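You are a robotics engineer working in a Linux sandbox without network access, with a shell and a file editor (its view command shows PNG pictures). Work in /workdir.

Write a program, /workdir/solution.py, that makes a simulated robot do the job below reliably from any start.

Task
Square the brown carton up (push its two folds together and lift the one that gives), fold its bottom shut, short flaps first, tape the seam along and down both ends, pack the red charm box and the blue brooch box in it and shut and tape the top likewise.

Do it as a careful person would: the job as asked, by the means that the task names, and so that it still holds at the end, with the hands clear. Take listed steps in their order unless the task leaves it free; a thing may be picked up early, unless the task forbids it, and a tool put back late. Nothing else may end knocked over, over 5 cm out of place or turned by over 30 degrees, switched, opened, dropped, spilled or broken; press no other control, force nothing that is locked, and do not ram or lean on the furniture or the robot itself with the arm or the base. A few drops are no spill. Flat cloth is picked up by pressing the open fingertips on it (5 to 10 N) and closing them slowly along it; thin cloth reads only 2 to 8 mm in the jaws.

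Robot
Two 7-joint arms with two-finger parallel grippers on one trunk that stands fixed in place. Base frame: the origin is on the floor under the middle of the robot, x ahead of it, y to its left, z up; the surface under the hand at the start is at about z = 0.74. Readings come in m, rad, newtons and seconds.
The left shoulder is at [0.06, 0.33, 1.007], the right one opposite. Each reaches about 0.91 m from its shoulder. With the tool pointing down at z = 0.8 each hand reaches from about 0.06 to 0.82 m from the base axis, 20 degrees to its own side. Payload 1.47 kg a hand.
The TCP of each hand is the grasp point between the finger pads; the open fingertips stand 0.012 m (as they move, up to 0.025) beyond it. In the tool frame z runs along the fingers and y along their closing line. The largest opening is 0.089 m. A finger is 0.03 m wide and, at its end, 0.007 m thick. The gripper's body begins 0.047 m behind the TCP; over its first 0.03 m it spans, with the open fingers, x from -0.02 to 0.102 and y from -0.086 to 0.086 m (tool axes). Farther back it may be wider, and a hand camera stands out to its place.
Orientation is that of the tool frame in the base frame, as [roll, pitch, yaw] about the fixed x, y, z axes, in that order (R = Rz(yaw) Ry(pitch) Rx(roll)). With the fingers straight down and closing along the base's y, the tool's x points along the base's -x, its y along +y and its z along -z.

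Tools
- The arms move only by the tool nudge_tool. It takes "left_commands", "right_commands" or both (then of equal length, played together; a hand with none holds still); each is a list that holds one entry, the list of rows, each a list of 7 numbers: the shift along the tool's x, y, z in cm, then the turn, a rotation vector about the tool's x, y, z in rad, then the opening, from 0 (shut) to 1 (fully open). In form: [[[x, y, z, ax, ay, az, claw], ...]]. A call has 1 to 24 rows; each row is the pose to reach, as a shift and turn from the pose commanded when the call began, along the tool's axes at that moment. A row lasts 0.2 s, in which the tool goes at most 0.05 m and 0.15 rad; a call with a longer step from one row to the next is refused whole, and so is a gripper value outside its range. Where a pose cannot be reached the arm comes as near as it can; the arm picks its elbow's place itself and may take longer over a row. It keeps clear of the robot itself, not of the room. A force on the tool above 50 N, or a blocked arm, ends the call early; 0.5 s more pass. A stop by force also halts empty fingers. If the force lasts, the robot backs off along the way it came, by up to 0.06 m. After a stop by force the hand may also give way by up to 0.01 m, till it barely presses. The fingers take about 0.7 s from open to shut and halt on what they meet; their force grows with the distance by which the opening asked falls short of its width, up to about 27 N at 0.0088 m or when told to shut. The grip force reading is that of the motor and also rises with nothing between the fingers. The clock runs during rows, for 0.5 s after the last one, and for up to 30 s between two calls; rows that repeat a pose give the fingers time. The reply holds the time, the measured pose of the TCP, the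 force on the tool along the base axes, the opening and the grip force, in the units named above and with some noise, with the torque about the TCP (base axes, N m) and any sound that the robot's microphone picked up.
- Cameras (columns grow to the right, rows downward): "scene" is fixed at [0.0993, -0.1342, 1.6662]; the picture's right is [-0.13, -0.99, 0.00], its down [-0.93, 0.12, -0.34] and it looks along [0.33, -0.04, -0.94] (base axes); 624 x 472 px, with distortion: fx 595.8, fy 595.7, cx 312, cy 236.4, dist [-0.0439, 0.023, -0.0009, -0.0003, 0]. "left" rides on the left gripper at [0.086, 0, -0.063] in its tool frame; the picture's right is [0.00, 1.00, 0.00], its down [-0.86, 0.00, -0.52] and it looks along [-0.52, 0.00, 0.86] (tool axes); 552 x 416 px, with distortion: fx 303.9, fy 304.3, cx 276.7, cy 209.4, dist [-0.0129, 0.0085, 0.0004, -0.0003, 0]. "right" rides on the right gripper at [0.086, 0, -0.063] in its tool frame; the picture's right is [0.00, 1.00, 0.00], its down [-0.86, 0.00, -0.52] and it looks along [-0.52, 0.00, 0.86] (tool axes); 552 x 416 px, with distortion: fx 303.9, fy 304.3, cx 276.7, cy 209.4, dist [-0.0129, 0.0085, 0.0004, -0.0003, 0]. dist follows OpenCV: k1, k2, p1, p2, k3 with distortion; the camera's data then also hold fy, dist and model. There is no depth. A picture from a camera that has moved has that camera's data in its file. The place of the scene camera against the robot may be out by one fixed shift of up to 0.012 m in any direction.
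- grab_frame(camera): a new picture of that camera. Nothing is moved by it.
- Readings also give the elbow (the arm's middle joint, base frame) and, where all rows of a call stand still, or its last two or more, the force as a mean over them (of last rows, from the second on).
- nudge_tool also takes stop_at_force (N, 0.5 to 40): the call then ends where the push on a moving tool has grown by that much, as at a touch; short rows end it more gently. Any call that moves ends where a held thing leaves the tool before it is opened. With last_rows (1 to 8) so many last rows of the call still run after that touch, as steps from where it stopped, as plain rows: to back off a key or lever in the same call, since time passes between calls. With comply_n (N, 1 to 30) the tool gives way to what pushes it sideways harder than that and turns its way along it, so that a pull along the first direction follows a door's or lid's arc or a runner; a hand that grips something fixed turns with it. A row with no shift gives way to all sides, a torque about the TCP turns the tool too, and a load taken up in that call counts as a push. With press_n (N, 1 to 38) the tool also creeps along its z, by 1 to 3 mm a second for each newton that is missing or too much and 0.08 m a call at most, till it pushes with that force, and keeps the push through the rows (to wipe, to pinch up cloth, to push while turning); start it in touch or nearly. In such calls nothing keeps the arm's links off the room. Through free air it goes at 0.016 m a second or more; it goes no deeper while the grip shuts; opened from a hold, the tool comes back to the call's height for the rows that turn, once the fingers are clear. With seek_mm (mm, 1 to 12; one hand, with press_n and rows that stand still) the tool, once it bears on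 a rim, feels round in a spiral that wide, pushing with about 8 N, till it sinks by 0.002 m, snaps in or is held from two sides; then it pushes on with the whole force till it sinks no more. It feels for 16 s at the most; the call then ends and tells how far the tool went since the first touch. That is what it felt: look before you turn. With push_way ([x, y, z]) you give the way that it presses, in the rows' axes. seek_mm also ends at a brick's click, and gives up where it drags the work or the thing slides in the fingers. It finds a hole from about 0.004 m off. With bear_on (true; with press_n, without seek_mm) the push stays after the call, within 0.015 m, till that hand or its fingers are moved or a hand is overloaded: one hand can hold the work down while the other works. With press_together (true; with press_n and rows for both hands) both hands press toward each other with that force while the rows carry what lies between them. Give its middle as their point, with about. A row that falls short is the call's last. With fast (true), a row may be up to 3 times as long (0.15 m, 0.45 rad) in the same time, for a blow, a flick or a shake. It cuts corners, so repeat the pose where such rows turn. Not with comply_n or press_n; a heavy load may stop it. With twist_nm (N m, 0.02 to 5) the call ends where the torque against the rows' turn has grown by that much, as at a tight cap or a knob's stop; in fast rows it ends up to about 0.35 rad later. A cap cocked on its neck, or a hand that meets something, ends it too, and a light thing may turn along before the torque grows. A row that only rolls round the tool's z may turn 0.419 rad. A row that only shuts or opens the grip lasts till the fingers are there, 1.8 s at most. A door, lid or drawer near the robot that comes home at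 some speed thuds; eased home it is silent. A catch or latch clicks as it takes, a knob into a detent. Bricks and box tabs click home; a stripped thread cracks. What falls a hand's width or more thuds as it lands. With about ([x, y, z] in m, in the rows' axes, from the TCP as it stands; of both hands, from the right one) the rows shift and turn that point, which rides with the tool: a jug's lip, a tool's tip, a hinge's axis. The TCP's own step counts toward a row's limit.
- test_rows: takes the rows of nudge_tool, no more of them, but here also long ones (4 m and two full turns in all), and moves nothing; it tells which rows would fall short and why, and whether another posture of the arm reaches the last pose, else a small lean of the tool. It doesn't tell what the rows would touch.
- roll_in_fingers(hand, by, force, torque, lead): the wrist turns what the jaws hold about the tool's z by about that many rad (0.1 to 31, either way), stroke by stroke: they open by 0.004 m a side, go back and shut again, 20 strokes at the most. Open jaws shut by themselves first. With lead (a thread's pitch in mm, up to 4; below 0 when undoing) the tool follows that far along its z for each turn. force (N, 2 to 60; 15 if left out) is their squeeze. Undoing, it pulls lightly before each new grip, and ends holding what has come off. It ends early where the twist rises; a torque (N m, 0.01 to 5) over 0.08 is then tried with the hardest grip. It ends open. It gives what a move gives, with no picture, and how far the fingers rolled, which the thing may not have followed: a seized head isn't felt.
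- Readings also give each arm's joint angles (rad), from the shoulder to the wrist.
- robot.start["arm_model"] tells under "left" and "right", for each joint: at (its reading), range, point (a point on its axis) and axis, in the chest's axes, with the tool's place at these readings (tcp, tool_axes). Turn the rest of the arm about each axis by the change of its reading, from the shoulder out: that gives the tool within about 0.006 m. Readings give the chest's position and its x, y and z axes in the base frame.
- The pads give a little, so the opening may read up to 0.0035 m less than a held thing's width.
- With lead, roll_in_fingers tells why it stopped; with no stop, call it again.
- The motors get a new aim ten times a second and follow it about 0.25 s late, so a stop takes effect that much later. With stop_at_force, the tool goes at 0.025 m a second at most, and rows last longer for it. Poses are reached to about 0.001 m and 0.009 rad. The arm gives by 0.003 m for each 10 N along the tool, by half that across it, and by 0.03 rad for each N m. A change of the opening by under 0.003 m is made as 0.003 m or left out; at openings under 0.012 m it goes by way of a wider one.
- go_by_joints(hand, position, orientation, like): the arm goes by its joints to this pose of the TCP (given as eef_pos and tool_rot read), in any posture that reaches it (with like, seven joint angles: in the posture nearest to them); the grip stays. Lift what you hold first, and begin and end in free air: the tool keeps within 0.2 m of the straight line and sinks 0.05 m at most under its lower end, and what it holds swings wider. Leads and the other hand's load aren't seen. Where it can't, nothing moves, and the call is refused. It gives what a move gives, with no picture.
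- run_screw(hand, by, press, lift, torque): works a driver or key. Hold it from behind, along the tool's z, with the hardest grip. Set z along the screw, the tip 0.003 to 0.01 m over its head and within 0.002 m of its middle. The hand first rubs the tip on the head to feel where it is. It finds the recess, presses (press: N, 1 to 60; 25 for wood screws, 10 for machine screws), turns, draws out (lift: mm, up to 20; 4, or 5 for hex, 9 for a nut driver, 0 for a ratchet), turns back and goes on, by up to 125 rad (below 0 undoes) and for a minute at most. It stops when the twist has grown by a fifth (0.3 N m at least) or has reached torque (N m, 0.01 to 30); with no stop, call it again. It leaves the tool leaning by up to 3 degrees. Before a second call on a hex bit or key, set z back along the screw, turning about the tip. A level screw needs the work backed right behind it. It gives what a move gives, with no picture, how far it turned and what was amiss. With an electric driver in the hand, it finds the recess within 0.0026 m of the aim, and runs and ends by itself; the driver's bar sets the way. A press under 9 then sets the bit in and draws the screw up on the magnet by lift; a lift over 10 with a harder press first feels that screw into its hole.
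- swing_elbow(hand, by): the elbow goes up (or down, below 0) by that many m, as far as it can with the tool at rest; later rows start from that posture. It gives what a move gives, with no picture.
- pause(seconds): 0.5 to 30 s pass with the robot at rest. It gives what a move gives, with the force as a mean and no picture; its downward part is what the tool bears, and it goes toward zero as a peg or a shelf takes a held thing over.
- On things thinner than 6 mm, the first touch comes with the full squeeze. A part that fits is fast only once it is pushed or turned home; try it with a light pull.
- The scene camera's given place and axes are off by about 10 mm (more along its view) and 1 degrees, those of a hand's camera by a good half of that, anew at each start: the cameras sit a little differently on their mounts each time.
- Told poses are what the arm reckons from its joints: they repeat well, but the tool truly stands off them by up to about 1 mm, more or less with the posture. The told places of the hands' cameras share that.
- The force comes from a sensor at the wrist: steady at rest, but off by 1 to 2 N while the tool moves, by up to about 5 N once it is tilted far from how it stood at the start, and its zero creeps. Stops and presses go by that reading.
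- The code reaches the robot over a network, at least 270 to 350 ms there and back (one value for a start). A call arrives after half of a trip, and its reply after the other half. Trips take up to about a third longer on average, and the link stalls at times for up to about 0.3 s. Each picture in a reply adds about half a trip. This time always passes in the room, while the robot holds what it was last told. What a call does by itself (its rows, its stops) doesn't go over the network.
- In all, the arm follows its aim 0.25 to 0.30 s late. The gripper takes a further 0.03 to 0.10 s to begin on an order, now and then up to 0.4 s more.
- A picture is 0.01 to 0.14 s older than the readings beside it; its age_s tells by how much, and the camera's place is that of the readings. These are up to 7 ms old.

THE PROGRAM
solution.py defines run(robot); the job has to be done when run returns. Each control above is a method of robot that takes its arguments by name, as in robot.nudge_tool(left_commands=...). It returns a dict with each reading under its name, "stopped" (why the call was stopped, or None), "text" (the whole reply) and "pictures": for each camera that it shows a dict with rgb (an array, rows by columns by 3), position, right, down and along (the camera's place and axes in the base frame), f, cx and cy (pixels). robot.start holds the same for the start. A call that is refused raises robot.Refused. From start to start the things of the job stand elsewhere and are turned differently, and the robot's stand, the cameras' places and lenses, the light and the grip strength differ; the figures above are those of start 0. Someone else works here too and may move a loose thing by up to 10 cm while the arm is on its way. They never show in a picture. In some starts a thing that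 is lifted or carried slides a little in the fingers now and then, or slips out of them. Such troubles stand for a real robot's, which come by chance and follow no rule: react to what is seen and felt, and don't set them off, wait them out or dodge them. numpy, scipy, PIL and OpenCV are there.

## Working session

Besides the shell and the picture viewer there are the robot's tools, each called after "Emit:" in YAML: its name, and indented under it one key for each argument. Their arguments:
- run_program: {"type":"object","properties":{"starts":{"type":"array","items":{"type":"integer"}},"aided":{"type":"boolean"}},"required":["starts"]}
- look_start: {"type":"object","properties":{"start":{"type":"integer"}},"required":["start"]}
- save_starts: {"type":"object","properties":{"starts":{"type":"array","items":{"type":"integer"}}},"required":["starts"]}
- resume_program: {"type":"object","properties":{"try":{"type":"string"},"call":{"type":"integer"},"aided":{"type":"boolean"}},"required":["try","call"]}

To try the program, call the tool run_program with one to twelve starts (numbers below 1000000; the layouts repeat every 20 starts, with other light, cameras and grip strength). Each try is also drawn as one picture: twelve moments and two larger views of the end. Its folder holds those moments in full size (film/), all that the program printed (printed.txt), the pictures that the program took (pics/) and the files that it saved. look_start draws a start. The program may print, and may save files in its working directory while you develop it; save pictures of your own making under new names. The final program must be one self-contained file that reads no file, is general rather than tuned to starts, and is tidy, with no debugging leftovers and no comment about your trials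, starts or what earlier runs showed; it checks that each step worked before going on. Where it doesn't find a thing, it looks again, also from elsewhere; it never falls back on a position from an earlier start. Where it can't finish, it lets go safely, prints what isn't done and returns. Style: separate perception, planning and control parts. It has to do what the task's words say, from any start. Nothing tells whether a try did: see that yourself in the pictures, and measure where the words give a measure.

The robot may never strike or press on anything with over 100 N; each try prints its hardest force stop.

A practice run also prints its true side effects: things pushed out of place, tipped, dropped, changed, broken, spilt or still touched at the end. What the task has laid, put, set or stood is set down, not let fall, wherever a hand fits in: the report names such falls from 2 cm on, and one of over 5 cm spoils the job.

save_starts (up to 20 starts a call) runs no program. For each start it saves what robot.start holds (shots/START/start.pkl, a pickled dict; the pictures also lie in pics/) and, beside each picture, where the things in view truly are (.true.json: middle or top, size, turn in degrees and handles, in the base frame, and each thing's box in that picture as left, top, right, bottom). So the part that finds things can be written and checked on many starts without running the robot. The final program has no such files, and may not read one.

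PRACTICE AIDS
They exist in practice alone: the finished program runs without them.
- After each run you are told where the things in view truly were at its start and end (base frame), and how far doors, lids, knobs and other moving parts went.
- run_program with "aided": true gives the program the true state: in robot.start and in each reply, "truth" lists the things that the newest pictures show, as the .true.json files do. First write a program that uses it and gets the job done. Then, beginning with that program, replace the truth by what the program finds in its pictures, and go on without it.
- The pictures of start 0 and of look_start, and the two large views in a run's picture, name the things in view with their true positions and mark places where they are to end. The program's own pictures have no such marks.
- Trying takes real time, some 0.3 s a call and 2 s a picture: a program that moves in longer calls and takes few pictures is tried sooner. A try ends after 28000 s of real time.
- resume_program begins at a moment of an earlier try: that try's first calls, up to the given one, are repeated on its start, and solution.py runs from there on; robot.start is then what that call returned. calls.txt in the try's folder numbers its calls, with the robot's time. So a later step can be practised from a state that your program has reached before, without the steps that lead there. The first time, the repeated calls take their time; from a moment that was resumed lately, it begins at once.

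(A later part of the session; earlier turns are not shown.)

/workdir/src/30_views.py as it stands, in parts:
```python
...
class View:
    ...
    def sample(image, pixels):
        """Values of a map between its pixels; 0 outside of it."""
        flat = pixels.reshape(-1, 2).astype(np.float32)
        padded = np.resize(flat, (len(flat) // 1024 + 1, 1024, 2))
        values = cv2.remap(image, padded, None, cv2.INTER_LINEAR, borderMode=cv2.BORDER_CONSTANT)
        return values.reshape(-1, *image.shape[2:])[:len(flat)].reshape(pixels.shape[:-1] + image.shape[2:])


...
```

```bash
cd /workdir; cat src/35_finding.py src/50_motion_planning.py
```

```text
# ======================================================================================
# Perception: finding things
# ======================================================================================

CELL = 0.004


class Sighting(NamedTuple):
    """support is the share of the thing's outline that the pictures bear out."""
    thing: Thing
    support: float


def find_table(views):
    """The grey top, from its four edges."""
    xs, ys = np.arange(0.0, 1.3, 0.005), np.arange(-1.0, 0.8, 0.005)
    grid = level_grid(xs, ys, TABLE)
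    bright = [view.sample(view.shade[..., 1], view.project(grid)) for view in views]
    greys = [colour_at([view], "grey", grid) for view in views]
    total = 0
    for shade, (grey, seen) in zip(bright, greys):
        usual = shade[(grey > 0.5) & (grid[..., 0] > 0.25) & (grid[..., 0] < 0.7)]
        if len(usual):
            total = total + grey * (shade > np.median(usual) - 0.55)
    top = np.float32(total / np.maximum(sum(seen for _, seen in greys), 1))

    def step(profile):
        return np.convolve(profile, np.r_[np.ones(4), 0, -np.ones(4)] / 4, "same")

    best = None
    for yaw in np.arange(-20, 20.1, 0.5):
        turned = grid @ turn(UP, yaw).T
        image = View.sample(top, (turned[..., 1::-1] - (ys[0], xs[0])) / 0.005)
        across, along = step(image[(xs > 0.3) & (xs < 0.7)].mean(0)), step(image[:, (ys > -0.45) & (ys < 0.15)].mean(1))
        near = np.argmax(along * (xs > 0.16) * (xs < 0.55))
        right, left = np.argmax(across * (ys < -0.25)), np.argmin(across * (ys > 0))
        sharpness = along[near] + across[right] - across[left]
        if best is None or sharpness > best[0]:
            far = np.argmin(along * (xs > xs[near] + 0.45))
            pose = Pose(turn(UP, yaw) @ vec(xs[near], ys[right], 0), turn(UP, yaw))
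            best = sharpness, Table(pose, max(xs[far] - xs[near], 0.45), ys[left] - ys[right])
    return best[1] if best[0] > 0.9 else None


def find_leaflet(views, table):
    """Blocks round the leaflet that stands at the back, from the features on its face."""
    i, j, a, b = matched_rays(views)
    p, R = np.array([view.pose.p for view in views]), np.array([view.pose.R for view in views])
    a, b, base = np.einsum("nij,nj->ni", R[i], a), np.einsum("nij,nj->ni", R[j], b), p[j] - p[i]
    normal = np.cross(a, b)
    points = p[i] + a * ((np.cross(base, b) * normal).sum(1) / (normal ** 2).sum(1))[:, None]
    sure = (norm(normal) > 0.2) & (np.abs((base * unit(normal)).sum(1)) < 0.002)
    points = points[sure & (points[:, 2] > TABLE + 0.02) & (points[:, 2] < TABLE + 0.3) & (table.inset(points) > 0)]
    if len(points) < 30:
        return None
    terms = np.c_[np.ones(len(points)), points[:, 1], points[:, 2] - TABLE]
    picks = np.random.default_rng(0).integers(len(points), size=(200, 3))
    planes = (np.linalg.pinv(terms[picks]) @ points[picks, :1])[..., 0]
    face = np.abs(planes @ terms.T - points[:, 0]) < 0.005
    face = face[face.sum(1).argmax()]
    foot, drift, slant = np.linalg.lstsq(terms[face], points[face, 0], rcond=None)[0]
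    axes = frame(UP, vec(1, -drift, 0))
    sideways = np.percentile((points[face] - vec(foot, 0, 0)) @ axes[:, 1], (0.5, 99.5))
    half = max(LEAFLET_SIZE[1] / 2, LEAFLET_SIZE[1] - 0.02 - np.ptp(sideways) / 2)
    stand = Pose(vec(foot, 0, TABLE) + axes[:, 1] * sideways.mean(), axes)
    lean = np.degrees(np.arctan(slant * axes[0, 0]))
    front = Pose(stand.p, axes @ turn(vec(0, 1, 0), lean))
    return [Block.between((0, -half, 0), (0.06, half, LEAFLET_SIZE[2] / cos(lean)), front),
            Block.between((0.1, -half, 0), (LEAFLET_SIZE[0], half, LEAFLET_SIZE[2] * 0.75), stand)]


def likely_places(views, thing, centre, reach, yaws, table, count):
    """The thing at the few places and turns where its colours fit best."""
    marks = thing.marks()
    pad = int(max(norm(mark.points).max() for mark in marks) / CELL) + 2
    cells = 2 * int(reach / CELL / 2)
    xs, ys = (c + CELL * np.arange(-cells - pad, cells + pad + 1) for c in centre[:2])
    scores = np.zeros((len(yaws), cells + 1, cells + 1), np.float32)
    for mark in marks:
        grid = level_grid(xs, ys, mark.z)
        image = np.float32(colour_at(views, mark.colour, grid)[0] * (table.inset(grid) > -0.03))
        image = cv2.GaussianBlur(image, (0, 0), 0.8) * (mark.weight / len(mark.points))
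        for score, yaw in zip(scores, yaws):
            for i, j in np.round(mark.points @ turn(UP, yaw)[:2, :2].T / CELL).astype(int) + pad:
                score += image[i:i + 2 * cells + 1:2, j:j + 2 * cells + 1:2]
    places = []
    for _ in range(count):
        k, i, j = np.unravel_index(scores.argmax(), scores.shape)
        if scores[k, i, j] > 0.2:
            places.append(thing.placed(vec(xs[pad + 2 * i], ys[pad + 2 * j]), yaws[k]))
        scores[np.abs(wrap(yaws - yaws[k])) < 9, max(i - 1, 0):i + 2, max(j - 1, 0):j + 2] = 0
    return places


def outline(view, solids):
    """Points along the solids' outline in a view: two vertex numbers, share, outward normal, colour."""
    vertices = np.concatenate([solid.vertices for solid in solids])
    pixels, depths = np.float32(view.project(vertices)), (vertices - view.pose.p) @ view.pose.R[:, 2]
    covered = {solid.colour: np.zeros(view.clear.shape, np.uint8) for solid in solids}
    rows, first = [], 0
    for solid in solids:
        own = slice(first, first + len(solid.vertices))
        ring, first = first + cv2.convexHull(pixels[own], returnPoints=False)[:, 0], own.stop
        if depths[own].min() < 0.02:
            continue
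        cv2.fillConvexPoly(covered[solid.colour], np.int32(pixels[ring] * 16), 1, cv2.LINE_8, 4)
        for a, b in zip(ring, np.roll(ring, -1)):
            dx, dy = pixels[b] - pixels[a]
            count = int(np.hypot(dx, dy) / 6 + 0.6)
            rows += [(a, b, (k + 0.5) / count, dy, -dx, list(covered).index(solid.colour)) for k in range(count)]
    rows = np.array(rows).reshape(-1, 6)
    a, b, share, normals = rows[:, 0].astype(int), rows[:, 1].astype(int), rows[:, 2:3], unit(rows[:, 3:5])
    colours = np.array(list(covered))[rows[:, 5].astype(int)]
    at = view.project(vertices[a] * (1 - share) + vertices[b] * share)
    keep = np.minimum(view.sample(view.clear, at + 5 * normals), view.sample(view.clear, at - 5 * normals)) > 0.99
    for colour, mask in covered.items():
        keep &= (colours != colour) | (view.sample(mask, at + 2.2 * normals) + view.sample(mask, at + 5 * normals) == 0)
    return a[keep], b[keep], share[keep], normals[keep], colours[keep]


def nearest_edges(view, at, normals, colours, window):
    """How many pixels outward the colour really ends, and how clearly."""
    offsets = np.arange(-window - 4, window + 4.1, 0.5)
    pixels = at[:, None] + normals[:, None] * offsets[:, None]
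    tangents = normals[:, None, ::-1] * (1, -1)
    rgb = sum(view.sample(view.soft, pixels + k * tangents) for k in (-1.5, 0, 1.5)) / 3
    like = np.zeros(pixels.shape[:2])
    for colour in set(colours):
        like[colours == colour] = view.sample(view.likeness(colour), pixels[colours == colour])
    change, usual = rgb[:, 10:-6] - rgb[:, 6:-10], rgb[:, 8:-8]
    lighter = (change * unit(usual)).sum(-1)
    strength = np.hypot(norm(change - lighter[..., None] * unit(usual)), 0.2 * lighter) / norm(usual)
    inside = np.maximum.reduce([like[:, k:k - 16] for k in (0, 2, 4)])
    clarity = strength * inside * (1 - 0.85 * np.maximum(like[:, 13:-3], like[:, 15:-1]))
    peak = (clarity / (1 + (offsets[8:-8] / (1.5 * window)) ** 2)).argmax(1)
    near = strength * (np.abs(np.arange(strength.shape[1]) - peak[:, None]) <= 3)
    near = np.maximum(near - 0.6 * near.max(1, keepdims=True), 0) + 1e-12
    return near @ offsets[8:-8] / near.sum(1), np.clip(clarity[np.arange(len(peak)), peak] / 0.03, 0, 1)


def fit_outline(views, solids_for, doubts, windows=(12, 8, 5, 3, 3)):
    """The changes, of about the size of doubts, with which a model's outline lies on the pictures' edges."""
    x, support = np.zeros(len(doubts)), 0.0
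    for window in windows:
        solids = solids_for(x * doubts)
        shapes = np.array([np.concatenate([solid.vertices for solid in solids_for((x + nudge) * doubts)])
                           for nudge in np.r_[np.zeros((1, len(x))), 0.01 * np.eye(len(x))]])
        found = []
        for view in views:
            a, b, share, normals, colours = outline(view, solids)
            if len(a) > 3:
                at = view.project(shapes[:, a] * (1 - share) + shapes[:, b] * share)
                slopes = ((at[1:] - at[0]) * normals).sum(-1).T / 0.01
                found.append((slopes, *nearest_edges(view, at[0], normals, colours, window)))
        if sum(len(f[0]) for f in found) < 20:
            return x * doubts, 0.0
        slopes, gaps, clarity = map(np.concatenate, zip(*found))
        step = np.zeros(len(x))
        for scale in (window, window / 2, window / 3, window / 3):
            weight = 0.2 * clarity / (1 + ((gaps - slopes @ step) / scale) ** 2) ** 2
            step = np.linalg.solve(slopes.T * weight @ slopes + np.eye(len(x)), slopes.T @ (weight * gaps) - x)
        x = x + step
        support = float(np.mean((clarity > 0.4) & (np.abs(gaps - slopes @ step) < 2)))
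    return x * doubts, support


def refine(views, thing):
    change, support = fit_outline(views, lambda x: thing.varied(x).solids(), thing.doubts())
    return Sighting(thing.varied(change), support)


def find(views, thing, table, reach=None, turns=180):
    """The best sighting of a thing within reach of where it is thought to be, or else on the whole table."""
    centre = thing.pose.p if reach else table.pose.points(vec(table.depth / 2, table.width / 2, 0))
    yaws = thing.yaw + np.arange(-turns, turns + 1, 5.0)
    guesses = likely_places(views, thing, centre, reach or table.width / 2 + 0.05, yaws, table, 3)
    return max((refine(views, guess) for guess in guesses + [thing] * bool(reach)),
               key=lambda sighting: sighting.support, default=Sighting(thing, 0.0))


def right_way_round(views, flat):
    """A flat carton's outline fits two ways; the slots of its upper layer tell which is true."""
    def slot_darkness(carton):
        level = Pose(at_height(carton.pose.p, TABLE + 0.01), turn(UP, carton.yaw))
        spots = level.points(level_grid(np.arange(-0.044, -0.017, 0.001), np.r_[-115:-55:5, 60:120:5] / 1000, 0.0))
        depth = 0.0
        for view in views:
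            pixels = view.project(spots)
            seen = view.sample(view.clear, pixels).min(0) > 0.99
            if seen.sum() > 5:
                profile = view.sample(view.shade[..., 1], pixels)[:, seen].mean(1)
                depth += np.median(profile) - profile.min()
        return depth

    return refine(views, max((flat, flat.moved(0, 0, 180)), key=slot_darkness))


# ======================================================================================
# Planning: postures and routes
# ======================================================================================

FINGER_SPHERES = 6
NO_LOAD = np.zeros((0, 4))
ROUTE_MARGIN = 0.025


class Track(NamedTuple):
    """Tool poses with the postures that the arm takes along them."""
    choice: object
    poses: list
    q: np.ndarray
    centres: np.ndarray
    radii: np.ndarray
    cost: float


def sphere_gap(centres, radii, other_centres, other_radii):
    apart = norm(centres[..., :, None, :] - other_centres[..., None, :, :])
    return (apart - radii[:, None] - other_radii).min((-1, -2))


def block_gaps(centres, radii, blocks):
    gaps = np.ones(centres.shape[:-1])
    for block in blocks:
        gaps = np.minimum(gaps, block.distance(centres) - radii)
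    return gaps


def self_gap(centres, radii):
    return sphere_gap(centres[..., Arm.WRIST:, :], radii[Arm.WRIST:], centres[..., :Arm.TRUNK, :], radii[:Arm.TRUNK])


class Planner:
    """Finds postures for tool paths, and routes between postures, clear of what stands around."""

    def __init__(self, arms):
        self.arms = arms
        self.random = np.random.default_rng(1)

    def tracks(self, side, paths, blocks, load=NO_LOAD, near=None, start=None, seeds=5):
        """The workable ways to follow any of some equally long paths, cheapest first.

        paths maps a choice to its poses. Fingers and load may touch the table, nothing else may.
        """
        arm, choices = self.arms[side], list(paths)
        if not choices:
            return []
        p = np.array([[pose.p for pose in paths[c]] for c in choices])
        R = np.array([[pose.R for pose in paths[c]] for c in choices])
        hand = np.array([np.r_[hand_spheres(pose.grip), load] for pose in paths[choices[0]]])
        body = len(hand[0]) - len(load) - FINGER_SPHERES
        tool = p[:, :, None] + hand[..., :3] @ R.swapaxes(-1, -2)
        gaps = block_gaps(tool, hand[0, :, 3], blocks)
        gaps[..., :body] = np.minimum(gaps[..., :body], tool[..., :body, 2] - hand[0, :body, 3] - TABLE) - 0.003
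        room = gaps.min((1, 2))
        stretch = norm(p - 0.22 * R[..., 2] - arm.shoulder)
        index = np.flatnonzero((room > 0) & (stretch.max(1) < 0.76) & (stretch.min(1) > 0.16))
        if not len(index):
            return []
        if start is None:
            q, index = arm.seeds(p[index, 0], R[index, 0], seeds).reshape(-1, 7), np.repeat(index, seeds)
        else:
            q = np.tile(start, (len(index), 1))
        postures = np.zeros((len(index), 0, 7))
        for t in range(p.shape[1]):
            fresh = t == 0 and start is None
            q, miss = arm.solve(p[index, t], R[index, t], q, 8 if fresh else 4, 0.06 * fresh)
            good = (miss < 0.001) & (arm.leeway(q) > 0.12)
            q, index, postures = q[good], index[good], np.concatenate([postures, q[:, None]], 1)[good]
            if not len(index):
                return []
        centres, radii = arm.hull(postures, hand)
        links = slice(Arm.TRUNK, len(Arm.LINKS))
        link_room = np.minimum(block_gaps(centres[..., links, :], radii[links], blocks),
                               centres[..., links, 2] - radii[links] - TABLE).min((1, 2)) - 0.008
        room = np.minimum(room[index], np.minimum(link_room, self_gap(centres, radii).min(1) + 0.01))
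        cost = (np.abs(postures - arm.REST).max(1) @ vec(0.15, 0.2, 0.2, 0.15, 0.12, 0.08, 0.05)
                + 4 * np.maximum(0, 0.45 - arm.leeway(postures).min(1))
                + 2 * np.maximum(0, 0.9 - postures[..., 3].min(1))
                + 2 * np.maximum(0, np.abs(np.diff(postures, axis=1)).max((1, 2), initial=0) - 0.55)
                + 30 * np.maximum(0, 0.02 - room))
        if near is not None:
            cost += 0.06 * norm(postures[:, 0] - near)
        return [Track(choices[index[i]], paths[choices[index[i]]], postures[i], centres[i], radii, cost[i])
                for i in np.argsort(cost) if room[i] > 0]

    @staticmethod
    def pair(left, right, depth=24):
        """The cheapest two tracks that keep clear of each other, by side; None if there are none."""
        for a, b in sorted(itertools.product(left[:depth], right[:depth]), key=lambda two: two[0].cost + two[1].cost):
            if sphere_gap(a.centres, a.radii, b.centres, b.radii).min() > 0.004:
                return {"left": a, "right": b}
        return None

    def route(self, side, start, goal, hand, blocks, other_hull, allowed=None):
        """Postures that lead from start to goal by straight joint moves; None if there is no way."""
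        arm = self.arms[side]

        def room(q):
            centres, radii = arm.hull(q, hand)
            moving, sizes = centres[..., Arm.TRUNK:, :], radii[Arm.TRUNK:]
            gaps = np.minimum(block_gaps(moving, sizes, blocks), moving[..., 2] - sizes - TABLE).min(-1)
            gaps = np.minimum(gaps, sphere_gap(moving, sizes, *other_hull))
            gaps = np.minimum(gaps, self_gap(centres, radii) + ROUTE_MARGIN)
            return gaps if allowed is None else np.where(allowed(arm.forward(q)[1]), gaps, -1.0)

        ends = [(end, room(end) - 0.004) for end in (start, goal)]

        def free(a, b, samples):
            q = a[..., None, :] + (b - a)[..., None, :] * np.linspace(0, 1, samples)[:, None]
            needed = np.minimum.reduce([least + 0.025 * norm(q - end) for end, least in ends])
            return (room(q) >= np.minimum(needed, ROUTE_MARGIN)).all(-1)

        def first_free(routes):
            routes.sort(key=lambda r: norm(np.diff([start, *r], axis=0)).sum())
            for r in routes[:12]:
                if all(free(a, b, 48) for a, b in zip([start, *r], r)):
                    return r
            return None

        found = first_free([[goal]])
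        for spread in (0.25, 0.5, 0.9):
            if found:
                break
            share = self.random.uniform(size=(2, 160, 1))
            vias = start + (goal - start) * share[0]
            vias[:, :6] += 0.6 * share[1] * (arm.REST - vias)[:, :6]
            vias = arm.within_limits(vias + spread * self.random.normal(size=vias.shape) * (arm.SPREAD + 0.2))
            vias = vias[(room(vias) > ROUTE_MARGIN) & (arm.leeway(vias) > 0.12)]
            out, back = free(start, vias, 14), free(goal, vias, 14)
            found = first_free([[via, goal] for via in vias[out & back]])
            if not found and out.any() and back.any():
                a, b = map(np.array, zip(*itertools.product(vias[out][:16], vias[back][:16])))
                linked = free(a, b, 14)
                found = first_free([[x, y, goal] for x, y in zip(a[linked], b[linked])])
        return found


def camera_pose(eye, target, roll, grip=1.0):
    """The tool pose for a picture from eye toward target; with no roll the picture's top is ahead."""
    axes = frame(target - eye, vec(0.0, -1.0, 0.0)) @ turn(UP, roll)
    return Pose(eye, axes).carry(CAMERA_MOUNT.inverse()).gripping(grip)
```

```bash
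cd /workdir; cat src/70_hands.py dev/survey_job.py dev/ld.py; cat /tmp/t.py
```

```text
# ======================================================================================
# Control
# ======================================================================================

ROW_SHIFT, ROW_TURN, CALL_ROWS = 0.045, 0.14, 24
HOP = 0.9


class Hands:
    """The robot's controls, in poses of the base frame."""

    def __init__(self, robot):
        self.robot = robot
        self.reading = dict(robot.start)
        chest = Pose(vec(*self.reading["chest position"]),
                     Rotation.from_matrix(np.array(self.reading["chest axes"]).T).as_matrix())
        self.arms = {side: Arm(self.reading["arm_model"][side], chest) for side in SIDES}
        self.aim = {side: self.pose(side) for side in SIDES}
        self.load = {side: NO_LOAD for side in SIDES}
        self.heard = ""

    def pose(self, side):
        R = Rotation.from_euler("xyz", self.reading[side + "_tool_rot"]).as_matrix()
        return Pose(vec(*self.reading[side + "_eef_pos"]), R, float(np.clip(self.opening(side) / JAW_SPAN, 0, 1)))

    def joints(self, side):
        return vec(*self.reading[side + "_joint angles"])

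    def force(self, side):
        return vec(*self.reading[side + "_wrist_force"])

    def opening(self, side):
        return self.reading[side + "_opening"]

    def spheres(self, side):
        return np.r_[hand_spheres(self.pose(side).grip), self.load[side]]

    def hull(self, side):
        return self.arms[side].hull(self.joints(side), self.spheres(side))

    def note(self, reply):
        self.reading.update(reply)
        self.heard += " ".join(line for line in reply["text"].split("\n") if line.startswith("heard"))
        return reply["stopped"]

    def rest(self, seconds=0.5):
        self.note(self.robot.pause(seconds=seconds))

    def picture(self, camera):
        reply = self.robot.grab_frame(camera=camera)
        self.note(reply)
        centres, radii = zip(*(self.hull(side) for side in SIDES))
        return View(camera, reply["pictures"][camera], np.c_[np.concatenate(centres), np.concatenate(radii)])

    def hop(self, side, goal):
        """Go straight by the joints to a posture."""
        start = self.joints(side)
        count = int(np.ceil(np.abs(goal - start).max() / HOP + 1e-9))
        for t in np.arange(1, count + 1) / count:
            q = start + (goal - start) * t
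            pose = self.arms[side].pose(q, self.aim[side].grip)
            try:
                stop = self.note(self.robot.go_by_joints(
                    hand=side, position=pose.p.tolist(), like=q.tolist(),
                    orientation=Rotation.from_matrix(pose.R).as_euler("xyz").tolist()))
            except self.robot.Refused as refusal:
                return str(refusal)
            self.aim[side] = self.pose(side).gripping(pose.grip) if stop else pose
            if stop:
                return stop
        return None

    def follow(self, paths, step=ROW_SHIFT, **options):
        """Lead the hands together through their lists of poses; returns why they stopped, if they did."""
        rows, last = {side: [] for side in paths}, dict(self.aim)
        for goals in zip(*paths.values()):
            goals = dict(zip(paths, goals))
            count = max(max(norm(goal.p - last[side].p) / step,
                            norm(to_rotvec(last[side].R.T @ goal.R)) / ROW_TURN) for side, goal in goals.items())
            count = int(np.ceil(count + 1e-9))
            for side, goal in goals.items():
                rows[side] += [last[side].toward(goal, (k + 1) / count) for k in range(count)]
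            last.update(goals)
        for first in range(0, len(rows[side]), CALL_ROWS):
            part = {side: poses[first:first + CALL_ROWS] for side, poses in rows.items()}
            commands = {side + "_commands": [[self.row(side, pose) for pose in poses]] for side, poses in part.items()}
            stop = self.note(self.robot.nudge_tool(**commands, **options))
            for side, poses in part.items():
                self.aim[side] = self.pose(side).gripping(poses[-1].grip) if stop else poses[-1]
            if stop:
                return stop
        return None

    def row(self, side, pose):
        local = self.aim[side].inverse().carry(pose)
        shift, twist = local.p * 100, Rotation.from_matrix(local.R).as_rotvec()
        return [*shift.tolist(), *twist.tolist(), float(np.clip(pose.grip, 0, 1))]

    def move(self, side, *poses, **options):
        return self.follow({side: poses}, **options)

    def shift(self, side, by, **options):
        return self.move(side, self.aim[side].shifted(by), **options)

    def grip(self, side, grip):
        if abs(grip - self.aim[side].grip) > 0.01:
            self.aim[side] = self.aim[side].gripping(grip)
            self.move(side, self.aim[side])


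import pickle
ROOM=[Block.between((-0.3,-0.6,0.0),(0.17,0.6,0.74)),Block.between((-0.3,-0.12,0.0),(-0.04,0.12,2.0))]
def run(robot):
    H=Hands(robot); P=Planner(H.arms); data=[]; T={}
    blocks=ROOM+[Block.between((0.2,-1.2,0.0),(1.3,1.2,0.86)),Block.between((0.57,-1.2,0.0),(1.3,1.2,1.03))]
    for side in SIDES:
        c,r=zip(*(H.hull(s) for s in SIDES))
        data.append((side,robot.start['pictures'][side],np.c_[np.concatenate(c),np.concatenate(r)]))
    def go(side,paths):
        tr=P.tracks(side,paths,blocks,near=H.joints(side),seeds=8)
        for t in tr[:3]:
            r=P.route(side,H.joints(side),t.q[0],H.spheres(side),blocks,H.hull(other(side)))
            if r is None: print('noroute'); continue
            for q in r:
                s=H.hop(side,q)
                if s: print('STOP',s); break
            else: return True
        print('failed',side,len(tr))
    for side in SIDES:
        m=H.arms[side].mirror
        go(side,{y:[Pose(vec(0.33,m*0.45,1.16),frame(-UP,heading(y)),1.0)] for y in range(0,360,30)})
    for side in SIDES:
        m=H.arms[side].mirror; y0=-0.1+m*0.25
        for eye,tg,rolls in (((0.33,y0,1.2),(0.62,-0.12,0.74),(150,180,210)),((0.38,y0-m*0.22,1.22),(0.62,-0.1+m*0.1,0.74),(90,-90)),((0.36,y0-m*0.05,1.19),(0.7,-0.12,0.8),(0,)),((0.42,y0,1.28),(0.48,y0-m*0.06,0.74),(0,))):
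            if go(side,{r:[camera_pose(vec(*eye),vec(*tg),r)] for r in rolls}):
                rep=robot.grab_frame(camera=side); H.note(rep); c,r=zip(*(H.hull(s) for s in SIDES))
                data.append((side,rep['pictures'][side],np.c_[np.concatenate(c),np.concatenate(r)]))
                t=rep.get('truth') or []; T.update({x['name']:x for x in (t['things'] if isinstance(t,dict) else t)})
        go(side,{y:[Pose(vec(0.33,m*0.45,1.16),frame(-UP,heading(y)),1.0)] for y in range(0,360,30)})
    rep=robot.grab_frame(camera='scene'); H.note(rep); c,r=zip(*(H.hull(s) for s in SIDES))
    data.append(('scene',rep['pictures']['scene'],np.c_[np.concatenate(c),np.concatenate(r)]))
    t=rep.get('truth') or []; T.update({x['name']:x for x in (t['things'] if isinstance(t,dict) else t)})
    pickle.dump((data,T),open('survey.pkl','wb'))
import sys,pickle,time,glob,json,os
exec(''.join(open(f).read() for f in sorted(glob.glob('/workdir/src/[1-8]*.py'))))
np.set_printoptions(precision=3,suppress=True,linewidth=200)
SURV=sorted(glob.glob('/workdir/runs/03[01]_start*/survey.pkl'),key=lambda f:int(f.split('start')[1].split('/')[0]))
def start(s): return pickle.load(open('/workdir/shots/%d/start.pkl'%s,'rb'))
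def shot_truth(s):
    T={}
    for f in glob.glob('/workdir/shots/%d/pics/*.true.json'%s):
        d=json.load(open(f)); T.update({t['name']:t for t in (d['things'] if isinstance(d,dict) else d)})
    return T
def survey(f,cal=True):
    s=int(f.split('start')[1].split('/')[0]); data,T=pickle.load(open(f,'rb')); T={**shot_truth(s),**T}
    views=[View(*d) for d in data]
    if cal:
        c=f[:-4]+'_cal.pkl'
        if not os.path.exists(c): pickle.dump({k:tuple(v) for k,v in calibrate(views).items()},open(c,'wb'))
        fx={k:Pose(*v) for k,v in pickle.load(open(c,'rb')).items()}
        for v in views: v.pose=v.told.carry(fx[v.camera])
    return s,views,T
def show(ims,cols=3,scale=1,name='a'):
    w=max(i.shape[1] for i in ims); h=max(i.shape[0] for i in ims); ims=[np.pad(i,((0,h-i.shape[0]),(0,w-i.shape[1]),(0,0))) for i in ims]
    ims+=[ims[0]*0]*(-len(ims)%cols); o=np.vstack([np.hstack(ims[k:k+cols]) for k in range(0,len(ims),cols)])
    cv2.imwrite('/workdir/view/%s.png'%name,cv2.resize(o[:,:,::-1],None,fx=scale,fy=scale,interpolation=cv2.INTER_AREA))
exec(open('/workdir/dev/ld.py').read())
for f in SURV:
    s,views,T=survey(f); t0=time.time()
    for c in ('left','right','scene'):
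        g=table_tint([v for v in views if v.camera==c])
        for v in views:
            if v.camera==c: v.grey=np.float32(g)
    tb=find_table(views); t1=time.time(); lf=find_leaflet(views,tb); t2=time.time()
    o='%2d table %s %.0f %.2f %.2f'%(s,tb.pose.p[:2],bearing(tb.pose.R[:,0]),tb.depth,tb.width)
    t=T['carton leaflet']; n=heading(t['yaw']+90); foot=lf[1].centre-lf[1].axes[:,0]*(0.1+0.0475)
    o+=' leaf %s %.0f hw%.3f'%(((foot-vec(*t['centre'])+n*0.0965)[:2]*1000).round(0),bearing(lf[1].axes[:,0])-90-t['yaw'],lf[0].half[1])
    for th,n in((Carton.flat(),'brown carton'),(Box.lying('red'),'red charm box'),(Box.lying('blue'),'blue brooch box'),(Gun.lying(),'red tape gun')):
        r=find(views,th,tb)
        if n=='brown carton': r=right_way_round(views,r.thing)
        t=T[n]; c=vec(*t['centre']); th=r.thing
        p=th.middle if 'gun' in n else th.pose.p-heading(th.yaw)*0.075*('carton' in n)
        dy=wrap(th.yaw-t['yaw']+90,180) if 'box' in n else wrap(th.yaw-t['yaw'])
        o+=' | %.1f %.1f %.1f s%.2f'%(*((p-c)@turn(UP,th.yaw)*1000)[:2],dy,r.support)
    print(o,'t %.1f %.1f %.1f'%(t1-t0,t2-t1,time.time()-t2))
```

```bash
cd /workdir; sed -n 1,255p dev/lib0.py
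```

```text
import numpy as np, cv2, json, pickle, time
from scipy.spatial.transform import Rotation as Rot, Slerp
np.set_printoptions(precision=4, suppress=True, linewidth=160)
A=lambda *a: np.array(a if len(a)>1 else a[0],float)
def unit(v):
    v=np.asarray(v,float); return v/np.linalg.norm(v)
def frame(z,x=None,y=None):
    z=unit(z)
    if x is not None:
        x=np.asarray(x,float); x=unit(x-z*(x@z)); y=np.cross(z,x)
    else:
        y=np.asarray(y,float); y=unit(y-z*(y@z)); x=np.cross(y,z)
    return np.column_stack([x,y,z])
def rot(axis,deg): return Rot.from_rotvec(unit(axis)*np.radians(deg)).as_matrix()
DOWN=frame([0,0,-1],x=[-1,0,0])
class Bot:
    def __init__(s,robot):
        s.r=robot; s.last=dict(robot.start); s.cmd={}; s.grip={}
        for h in('left','right'):
            s.cmd[h]=s.pose(h); s.grip[h]=min(1,s.last[h+'_opening']/0.0888)
    def pose(s,h):
        return A(s.last[h+'_eef_pos']),Rot.from_euler('xyz',s.last[h+'_tool_rot']).as_matrix()
    def take(s,rep):
        s.last.update(rep); return rep
    def look(s,c):
        return s.take(s.r.grab_frame(camera=c))['pictures'][c]
    def rows(s,h,path):
        p0,R0=s.cmd[h]
        return [[*(R0.T@(p-p0)*100),*Rot.from_matrix(R0.T@R).as_rotvec(),g] for p,R,g in path]
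    def play(s,paths,**kw):
        n=max(len(p) for p in paths.values())
        paths={h:list(p)+[p[-1]]*(n-len(p)) for h,p in paths.items()}
        out={h:[] for h in paths}; prev={h:s.cmd[h] for h in paths}
        for i in range(n):
            D={h:(paths[h][i][0]-prev[h][0],Rot.from_matrix(prev[h][1].T@paths[h][i][1]).as_rotvec()) for h in paths}
            k=max(1,*[int(np.ceil(max(np.linalg.norm(d)/0.048,np.linalg.norm(w)/0.145))) for d,w in D.values()])
            for h,(d,w) in D.items():
                out[h]+=[(prev[h][0]+d*t,prev[h][1]@Rot.from_rotvec(w*t).as_matrix(),paths[h][i][2]) for t in np.arange(1,k+1)/k]; prev[h]=paths[h][i][:2]
        paths=out; n=len(out[h])
        for i in range(0,n,24):
            args={h+'_commands':[[[float(v) for v in r] for r in s.rows(h,p[i:i+24])]] for h,p in paths.items()}
            rep=s.take(s.r.nudge_tool(**args,**kw))
            if rep['stopped'] and 'held thing' in rep['stopped']:
                print('STOP held')
                for h in paths: s.cmd[h]=s.pose(h)
                return s.go(step=0.01,**{h:p[-1] for h,p in paths.items()})
            for h,p in paths.items():
                q=p[i:i+24][-1]; s.cmd[h]=(q[0],q[1]); s.grip[h]=q[2]
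                if rep['stopped']: s.cmd[h]=s.pose(h)
            if rep['stopped']:
                print('STOP',rep['stopped'][:110]) if 'as much as was asked' not in rep['stopped'] else 0; break
        return rep
    def go(s,step=0.04,**goals):
        kw={k:goals.pop(k) for k in list(goals) if k not in('left','right')}
        G={}
        n=1
        for h,g in goals.items():
            p0,R0=s.cmd[h]; g=list(g)+[None]*(3-len(g))
            p=p0 if g[0] is None else A(g[0]); R=R0 if g[1] is None else g[1]; c=s.grip[h] if g[2] is None else g[2]
            w=Rot.from_matrix(R0.T@R).as_rotvec()
            n=max(n,int(np.ceil(np.linalg.norm(p-p0)/step)),int(np.ceil(np.linalg.norm(w)/0.14)))
            G[h]=(p0,R0,p,w,c)
        return s.play({h:[(p0+(p-p0)*t,R0@Rot.from_rotvec(w*t).as_matrix(),c) for t in np.arange(1,n+1)/n] for h,(p0,R0,p,w,c) in G.items()},**kw)
    def err(s,h):
        p,R=s.pose(h); pc,Rc=s.cmd[h]
        return (p-pc)*1000, np.degrees(np.linalg.norm(Rot.from_matrix(Rc.T@R).as_rotvec()))
    def aim(s,h,eye,at,up):
        "tool pose with the hand camera at eye, looking at at; up = picture's up"
        z=unit(A(at)-A(eye)); d=-A(up); d=unit(d-z*(d@z)); r=np.cross(d,z)
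        C=np.column_stack([r,d,z]); Ct=np.column_stack([[0,1,0],[-0.8566,0,-0.516],[-0.516,0,0.8566]])
        R=C@Ct.T; R=Rot.from_matrix(R).as_matrix()
        return A(eye)-R@A(0.086,0,-0.063),R
def truth(rep):
    t=rep.get('truth')
    if t is None: return {}
    if isinstance(t,dict) and 'things' in t: t=t['things']
    return {x['name']:x for x in t}
Z=A(0,0,1); TZ=0.74
def tiplen(g):
    # fingertip beyond TCP for opening fraction g
    y=0.026+0.0445*g
    return 0.0591+np.sqrt(0.055**2-(y-0.035)**2)+0.0607-0.1498
def ang(rep):
    T=truth(rep)
    return ' '.join('%s=%.0f'%(''.join(w[0] for w in n.split()[2:]),t['now']) for n,t in sorted(T.items()) if 'now' in t and 'carton' in n and abs(t['now'])>1 and 'back wall' not in n)
def cart(rep):
    t=truth(rep).get('brown carton'); return t and (t['centre'],t['yaw'],t.get('tilt'))
def stat(b,tag=''):
    L=b.last
    print(tag,'t=%.0f'%L['clock'],'FL',L['left_wrist_force'],'FR',L['right_wrist_force'],'|',ang(L),cart(L))
def jn(b): print('  qL',b.last['left_joint angles'],'qR',b.last['right_joint angles'],'err',b.err('left')[0].round(0),round(b.err('left')[1],1),b.err('right')[0].round(0),round(b.err('right')[1],1))
def tip(pt,R,g=0.0): return (A(pt)-R[:,2]*tiplen(g),R,g)
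def joints(b,h,p,R,like=None):
    kw={} if like is None else {'like':[float(x) for x in like]}
    b.take(b.r.go_by_joints(hand=h,position=[float(x) for x in p],orientation=[float(x) for x in Rot.from_matrix(R).as_euler('xyz')],**kw)); b.cmd[h]=(A(p),R)
    if b.last['stopped']: print('JSTOP',b.last['stopped']); b.cmd[h]=b.pose(h)
TILT=np.radians(45)
GT=A(-0.205,0.033,0.0); GR=frame([np.sin(TILT),0,-np.cos(TILT)],x=[1,0,0])
def gun2tool(p,R): return A(p)+R@GT,R@GR
def tool2gun(p,R):
    Rg=R@GR.T; return p-Rg@GT,Rg
def wr(b,h,tag=''):
    L=b.last; print(tag,'t=%.0f'%L['clock'],'F',L[h+'_wrist_force'],'M',L[h+'_moment'],'op',L[h+'_opening'],L[h+'_gripper_force'],{k:v for k,v in L.items() if 'sound' in k or 'heard' in k} or '')

def cf(b):
    c=truth(b.last)['brown carton']; a=np.radians(c['yaw']); u=A(np.cos(a),np.sin(a),0); C=A(c['centre']); C[2]=TZ
    return C,u,np.cross(Z,u)
def theta(b):
    T=truth(b.last)
    for n in('left','right'):
        if 'brown carton %s wall'%n in T: return T['brown carton %s wall'%n]['now']
    return 180-T['brown carton back wall']['now']

def fin(d,v,kind,t,g=0.0):
    t=np.radians(t); z=-Z*np.cos(t)+d*np.sin(t); R=frame(z,x=v); n=d*np.cos(t)+Z*np.sin(t)
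    if kind=='pad': return lambda p:tip(p+n*g*0.0444,R,g)
    return lambda p:tip(p-n*0.007,R,g)
def square(b,top,first=True,log=True):
    C,u,v=cf(b); G=0.5
    def LP(th,press=0.0,up=0):
        q=np.radians(th); t=np.interp(th,[45,95],[0,55]); h=np.interp(th,[45,90],[0.0015,0.035])
        du=(h-0.0035)/np.tan(q)-0.0035/np.sin(q) if th>45 else 0
        return fin(u,v,'flat',t)(C+u*(-0.105+max(du,-0.03)*np.interp(th,[45,60],[0,1])+press)+Z*(h+up))
    def P1(th):
        q=np.radians(th); K=C+u*(0.105+0.15*np.cos(q)+0.0035*np.sin(q))+Z*(0.0035+0.15*np.sin(q)-0.0035*np.cos(q))
        t=np.interp(th,[10,60],[20,40]); d=np.interp(th,[2,10,45],[-0.004,0,0.015]); a=np.radians(max(th,90-t))
        return K-d*(u*np.cos(a)+Z*np.sin(a)),t
    def RP(th,press=0.0,off=0):
        p,t=P1(th); return fin(-u,v,'pad',t,G)(p-u*press+off)
    th0=theta(b)
    if first:
        l=LP(2,-0.008,0.15); r=RP(2,-0.008,Z*0.15)
        joints(b,'left',*l[:2],[0,0,0,2,0,1,0]); joints(b,'right',*r[:2],[0,0,0,2,0,1,0])
        b.go(left=LP(2,-0.008,0.04),right=RP(2,-0.008,Z*0.04)); b.go(left=LP(2,-0.008),right=RP(2,-0.008))
        for th,pr in((2,0.004),(8,0.012),(12,0.018),(20,0.018),(30,0.012),(45,0.006),(60,0.004)):
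            b.go(step=0.005,left=LP(th,pr),right=RP(th,pr)); stat(b,th) if log else 0
            if th==30 and theta(b)<10: raise RuntimeError('not open')
        th0=60
    else:
        b.go(left=LP(th0,-0.015),right=RP(th0,-0.015)); b.go(left=LP(th0),right=RP(th0))
    for th in (75,90,100,112):
        if th>th0: b.go(step=0.01,left=LP(th,0.002),right=RP(th,0.002)); stat(b,th) if log else 0
    if log: b.look('scene'); jn(b)
    b.go(left=LP(112,-0.12,0.04)); stat(b,'leftoff')
    dz=Z*(P1(top)[0][2]-P1(112)[0][2])
    b.go(step=0.01,right=RP(112,0.002,dz)); stat(b,'top %d'%top)
    b.go(step=0.01,right=RP(112,-0.02,Z*0.02)); b.go(right=RP(112,-0.12,Z*0.04)); b.look('scene'); stat(b,'rel')

def square2(b,log=True):
    C,u,v=cf(b); G=0.5; W=G*0.0888
    def LP(th,press=0.0,up=0):
        t=np.interp(th,[45,90],[0,32]); h=np.interp(th,[45,90],[0.0015,0.003]); du=np.interp(th,[30,90],[0,-0.0035])
        return fin(u,v,'flat',t)(C+u*(-0.105+du+press)+Z*(h+up))
    def K(th):
        q=np.radians(th); return C+u*(0.105+0.15*np.cos(q))+Z*(0.0035+0.15*np.sin(q))
    def P1(th):
        q=np.radians(th); n=u*np.sin(q)-Z*np.cos(q); e=-(u*np.cos(q)+Z*np.sin(q))
        if th>=85:
            t=(180-th)/2; s=np.radians(t); Ko=K(th)+0.0035*(Z+u*np.tan(q/2-np.pi/4+np.pi/4)**-1*1.0) 
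            Ko=K(th)+0.0035*(Z+u*(1+np.cos(q))/np.sin(q))
            return Ko+e*W*np.sin(s)/np.sin(q),t
        t=np.interp(th,[10,60,85],[20,40,47]); d=np.interp(th,[2,10,45,75],[-0.004,0,0.015,0.024]); a=np.radians(max(th,90-t))
        return K(th)+0.0035*n-d*(u*np.cos(a)+Z*np.sin(a)),t
    def RP(th,press=0.0,off=0,rad=0):
        p,t=P1(th); q=np.radians(th); return fin(-u,v,'pad',t,G)(p-u*press+off-rad*(u*np.cos(q)+Z*np.sin(q)))
    l=LP(2,-0.008,0.15); r=RP(2,-0.008,Z*0.15)
    joints(b,'left',*l[:2],[0,0,0,2,0,1,0]); joints(b,'right',*r[:2],[0,0,0,2,0,1,0])
    b.go(left=LP(2,-0.008,0.04),right=RP(2,-0.008,Z*0.04)); b.go(left=LP(2,-0.008),right=RP(2,-0.008))
    for th,pr in((2,0.004),(8,0.012),(12,0.016),(20,0.012),(30,0.006),(45,0.002),(60,0.001),(75,0.001),(90,0.0)):
        b.go(step=0.005 if th<25 else 0.01,left=LP(th,pr),right=RP(th,pr)); stat(b,th) if log else 0
    b.go(step=0.005,right=RP(90,rad=0.003)); stat(b,'cap')
    b.go(left=LP(90,-0.03,0.03)); b.go(left=LP(90,-0.12,0.15)); stat(b,'leftoff')
    for a,c in((90,105),(105,120),(120,130),(130,136),(136,120),(120,105),(105,88)):
        b.play({'right':[RP(t,rad=0.003) for t in np.linspace(a,c,6)[1:]]}); stat(b,c)
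    b.go(step=0.005,right=RP(88,-0.008,Z*0.008)); b.go(right=RP(88,-0.06,Z*0.06)); b.look('scene'); stat(b,'rel')
class Kin:
    "Batched kinematics of one arm from robot.start['arm_model']."
    REST=np.array([0,0,0,2.0,0,1.0,0])
    def __init__(s,m,o=(0,0,1.007)):
        s.at=np.array(m['at'],float); s.P=np.array(m['point'])+o; W=np.array(m['axis'],float); s.W=W/np.linalg.norm(W,axis=1)[:,None]
        s.tcp=np.array(m['tcp'])+o; s.R=Rot.from_matrix(np.array(m['tool_axes']).T).as_matrix(); s.lim=np.array(m['range'],float)
        s.K=np.array([[[0,-a[2],a[1]],[a[2],0,-a[0]],[-a[1],a[0],0]] for a in s.W]); s.K2=s.K@s.K
    def fk(s,q):
        q=np.atleast_2d(q); n=len(q); R=np.tile(np.eye(3),(n,1,1)); t=np.zeros((n,3)); P=np.zeros((n,7,3)); W=np.zeros((n,7,3)); d=q-s.at
        for i in range(7):
            P[:,i]=R@s.P[i]+t; W[:,i]=R@s.W[i]
            R=R@(np.eye(3)+np.sin(d[:,i])[:,None,None]*s.K[i]+(1-np.cos(d[:,i]))[:,None,None]*s.K2[i]); t=P[:,i]-R@s.P[i]
        return R@s.tcp+t,R@s.R,P,W
    def ik(s,p,R,q,it=25,pull=0.0):
        q=np.array(np.atleast_2d(q),float)
        for k in range(it+1):
            t,Rc,P,W=s.fk(q); e=np.c_[p-t,0.3*Rot.from_matrix(R@Rc.transpose(0,2,1)).as_rotvec()]
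            if k==it or (not pull and np.abs(e).max()<3e-4): break
            J=np.concatenate([np.cross(W,t[:,None]-P),0.3*W],2).transpose(0,2,1); Jt=J.transpose(0,2,1)
            Ji=Jt@np.linalg.inv(J@Jt+1e-4*np.eye(6)); d=(Ji@e[:,:,None])[:,:,0]
            if pull and k<it-5: d+=((np.eye(7)-Ji@J)@(pull*(s.REST-q))[:,:,None])[:,:,0]
            q=np.clip(q+d*np.minimum(1,0.4/(np.abs(d).max(1)+1e-9))[:,None],s.lim[:,0]+0.05,s.lim[:,1]-0.05)
        return q,np.linalg.norm(e,axis=1)
    def track(s,path,n=24,seed=0,q0=None):
        rng=np.random.default_rng(seed)
        q=s.REST+rng.normal(size=(n,7))*[0.8,0.4,0.8,0.3,1.0,0.5,1.5] if q0 is None else np.atleast_2d(q0)
        q,e=s.ik(path[0][0],path[0][1],q,40,0.05 if q0 is None else 0); Q=[q]
        for p in path[1:]:
            q,e2=s.ik(p[0],p[1],q,12); e=np.maximum(e,e2); Q.append(q)
        Q=np.array(Q).transpose(1,0,2); m=np.minimum(Q-s.lim[:,0],s.lim[:,1]-Q).min((1,2))
        cost=100*e+np.abs((Q-s.REST)*[0.5,0.7,0.7,0.3,0.5,0.3,0.3]).max(1).sum(1)*0.3+3*np.maximum(0,0.5-m)+0.5*np.abs(np.diff(Q,axis=1)).max((1,2),initial=0)
        i=np.argmin(cost); return Q[i],e[i],m[i],cost[i]
M_=pickle.load(open('/workdir/shots/0/start.pkl','rb'))['arm_model'] if 0 else None
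def kins(robot):
    return {h:Kin(robot.start['arm_model'][h]) for h in('left','right')}
def enter(b,h,path):
    Q,e,m,c=b.K[h].track(path); print(h,'plan e %.3f m %.2f c %.2f'%(e,m,c),Q[0].round(1),Q[-1].round(1)); joints(b,h,path[0][0],path[0][1],Q[0])
def touch(p0,N,R,g=0.0):
    return tip(p0+N*(0.015*abs(R[:,0]@N)+(0.007+0.0444*g)*abs(R[:,1]@N)),R,g)
def up(P,d): return (P[0]+A(d),P[1],P[2])
def quarter(b,c,u,c1,u1,sgn=1,lift=0.03):
    v=np.cross(Z,u); G=0.6; H={}
    for h,n in(('left',u),('right',-u)):
        m=unit(-Z+sgn*v); a=np.radians(45); R=frame(n*np.cos(a)+m*np.sin(a),x=-n); H[h]=(touch(c-n*0.1085,-n,R,G),n)
    dy=np.degrees(np.arctan2(np.cross(u,u1)@Z,u@u1)); top=max(0.74+0.15+0.01,c1[2]+0.02)
    def at(h,t,z,sq):
        (p,R,g),n=H[h]; Rr=rot(Z,dy*t)@rot(u,-90*sgn*t); cc=c*(1-t)+c1*t; cc[2]=z
        return (cc+Rr@(p+n*sq-c),Rr@R,g)
    for h in H: enter(b,h,[at(h,0,c[2]+0.12,-0.03),at(h,0,c[2],0)]+[at(h,t,top,0) for t in np.linspace(0,1,6)])
    b.go(**{h:at(h,0,c[2],-0.02) for h in H}); b.go(step=0.01,**{h:at(h,0,c[2],0.004) for h in H}); stat(b,'pinch')
    b.go(step=0.02,**{h:at(h,0,top,0.004) for h in H}); stat(b,'up')
    b.play({h:[at(h,t,top,0.004) for t in np.linspace(0,1,15)[1:]] for h in H}); b.look('scene'); stat(b,'turned'); jn(b)
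    b.go(step=0.01,**{h:at(h,1,c1[2],0.004) for h in H}); stat(b,'down')
    b.go(step=0.01,**{h:at(h,1,c1[2],-0.025) for h in H}); b.go(**{h:at(h,1,c1[2]+0.16,-0.05) for h in H}); b.look('scene'); stat(b,'free')
def flap(hinge,n,ang,r,R):
    a=np.radians(ang); e=Z*np.cos(a)+n*np.sin(a); N=Z*np.sin(a)-n*np.cos(a)
    return touch(hinge+e*r+N*0.0035,N,R)
def tl(d,t): 
    t=np.radians(t); return -Z*np.cos(t)+unit(d)*np.sin(t)
def showall(b):
    for n,t in truth(b.last).items():
        if 'carton' in n and 'leaf' not in n: print('  ',n[13:],t.get('centre',t.get('top')),t.get('now',t.get('yaw')),t.get('tilt',''))
def GP(c,u,a,z,lam):
    v=np.cross(Z,u); l=np.radians(lam); X=-Z*np.cos(l)-u*np.sin(l); R=np.column_stack([X,np.cross(v,X),v])
    p=A(c[0],c[1],z)+u*a; return (*gun2tool(p,R),0.0)
def snd(b):
    t=b.last['text']; return ' '.join(l for l in t.split('\n') if 'sound' in l.lower() or 'hear' in l.lower())
def setgrip(tilt,X0,cam=1):
    global GT,GR
    t=np.radians(tilt); GT=A(X0,0.033,0); GR=frame([np.sin(t),0,-np.cos(t)],x=[cam,0,0])
def dirv(psi): return rot(Z,psi)@A(1,0,0)
def standpose(b):
    T=truth(b.last); t=T['brown carton inside']; c=A(t['top']); u=dirv(t['yaw']); return c,u,np.cross(Z,u)
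def lerp(P,Q,t):
    return (P[0]*(1-t)+Q[0]*t,P[1]@Rot.from_rotvec(Rot.from_matrix(P[1].T@Q[1]).as_rotvec()*t).as_matrix())
def hops(b,h,P,n=4):
    K=b.K[h]; q=A(b.last[h+'_joint angles']); P0=b.cmd[h]
    for i in range(1,4*n+1):
        T=lerp(P0,P,i/(4*n)); q,e=K.ik(T[0],T[1],q,15,0.08)
        if i%4==0: print('hop',q[0].round(1),e.round(3)); joints(b,h,T[0],T[1],q[0])
```

```bash
cd /workdir; python3 - <<'E'
import re
f='src/35_finding.py'; s=open(f).read()
s=s.replace("rgb = sum(view.sample(view.soft, pixels + k * tangents) for k in (-1.5, 0, 1.5)) / 3","rgb = 1 + sum(view.sample(view.soft, pixels + k * tangents) for k in (-1.5, 0, 1.5)) / 3")
s=s.replace("clarity = strength * inside *","clarity = strength * inside * view.sample(view.clear, pixels[:, 8:-8] + 3 * normals[:, None]) *")
open(f,'w').write(s)
E
cp /tmp/t.py dev/t_find.py; time python3 dev/t_find.py
```

```text
 0 table [ 0.166 -0.641] -4 1.09 0.79 leaf [-3.  4.] 0 hw0.210 | 0.3 0.4 0.2 s0.96 | 0.3 0.0 0.4 s0.71 | -0.3 0.3 0.1 s0.83 | 0.6 -0.1 1.8 s0.92 t 0.9 1.7 4.3Traceback (most recent call last):
  File "/workdir/dev/t_find.py", line 10, in <module>
    t=T['carton leaflet']; n=heading(t['yaw']+90); foot=lf[1].centre-lf[1].axes[:,0]*(0.1+0.0475)
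      ~^^^^^^^^^^^^^^^^^^
KeyError: 'carton leaflet'

real	0m10.336s
user	0m12.185s
sys	0m0.608s
```

```bash
cd /workdir; python3 - <<'E'
f='dev/t_find.py'; s=open(f).read()
s=s.replace("t=T['carton leaflet'];","t=T.get('carton leaflet',{'yaw':-90,'centre':[0,0,0]});")
s=s.replace("t=T[n]; c=","t=T.get(n,{'yaw':0,'centre':[0,0,0]}); c=")
open(f,'w').write(s)
E
time python3 dev/t_find.py
```

```text
 0 table [ 0.166 -0.641] -4 1.09 0.79 leaf [-3.  4.] 0 hw0.210 | 0.3 0.4 0.2 s0.96 | 0.3 0.0 0.4 s0.71 | -0.3 0.3 0.1 s0.83 | 0.6 -0.1 1.8 s0.92 t 0.8 1.6 4.4
 1 table [ 0.455 -0.633] 6 0.46 0.79 leaf [890. -89.] 1 hw0.210 | 0.6 0.3 -0.4 s0.98 | 0.6 1.1 -0.2 s0.61 | -0.5 -0.1 0.3 s0.71 | 0.2 1.8 -0.1 s0.90 t 0.9 1.2 4.4
 2 table [ 0.165 -0.585] -6 1.07 0.79 leaf [-3.  5.] -0 hw0.210 | 0.1 0.4 -0.2 s0.98 | 0.6 0.9 -0.3 s0.64 | 1.5 1.1 -0.6 s0.70 | -0.7 1.8 2.0 s0.80 t 0.8 1.4 4.2
 3 table [ 0.321 -0.578] -6 0.47 0.79 leaf [ 869. -229.] -5 hw0.210 | 1.6 0.6 0.4 s0.97 | -2.5 2.9 -0.6 s0.67 | 1.7 -0.8 -1.2 s0.62 | 0.8 0.6 1.0 s0.86 t 0.8 1.5 4.5
 4 table [ 0.384 -0.474] 4 0.46 0.79 leaf [-4. -0.] 1 hw0.210 | -1.4 0.6 -0.1 s0.88 | 0.9 -0.8 0.7 s0.76 | -0.3 0.5 0.0 s0.70 | -1.4 1.2 0.6 s0.89 t 0.8 1.3 4.4
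 5 table [ 0.353 -0.479] 1 0.47 0.79 leaf [863. -99.] 1 hw0.210 | 0.8 1.0 -0.6 s0.98 | 1.4 -0.2 0.2 s0.65 | 3.1 1.5 -0.4 s0.80 | -0.3 2.9 0.7 s0.88 t 0.8 1.6 4.3
 7 table [ 0.35  -0.558] 2 0.96 0.79 leaf [ 775. -122.] 10 hw0.210 | -0.1 0.1 -0.4 s0.97 | -0.2 -0.2 0.5 s0.73 | 0.5 1.0 0.3 s0.80 | -0.5 1.1 0.5 s0.92 t 0.8 1.8 4.3
10 table [ 0.35  -0.581] 2 0.96 0.79 leaf [-3.  5.] 0 hw0.210 | -1.1 1.2 0.5 s0.97 | -1.2 0.7 -0.5 s0.71 | 0.6 -0.6 0.4 s0.69 | 1.8 2.9 1.3 s0.88 t 0.9 1.5 4.7
16 table [ 0.32 -0.56] 0 0.46 0.79 leaf [827. -99.] 4 hw0.210 | 1.1 1.0 0.3 s0.98 | 0.5 -0.6 0.1 s0.69 | -0.7 -0.4 0.4 s0.71 | 0.9 0.8 1.0 s0.92 t 0.7 1.2 4.4
18 table [ 0.326 -0.535] -6 0.47 0.79 leaf [ 886. -196.] -7 hw0.210 | -0.1 0.2 0.1 s0.99 | -1.0 -0.2 -0.3 s0.71 | 0.3 -0.1 -0.8 s0.56 | 0.4 1.8 0.9 s0.91 t 0.7 1.3 3.5
19 table [ 0.222 -0.617] -6 1.01 0.79 leaf [-1.  5.] 0 hw0.210 | 1.2 0.4 0.1 s0.94 | 0.3 -0.8 0.5 s0.75 | 0.1 -1.5 -0.1 s0.84 | 2.8 -2.1 1.2 s0.83 t 0.5 0.9 2.8
real	1m12.114s
user	1m24.295s
sys	0m1.479s
```

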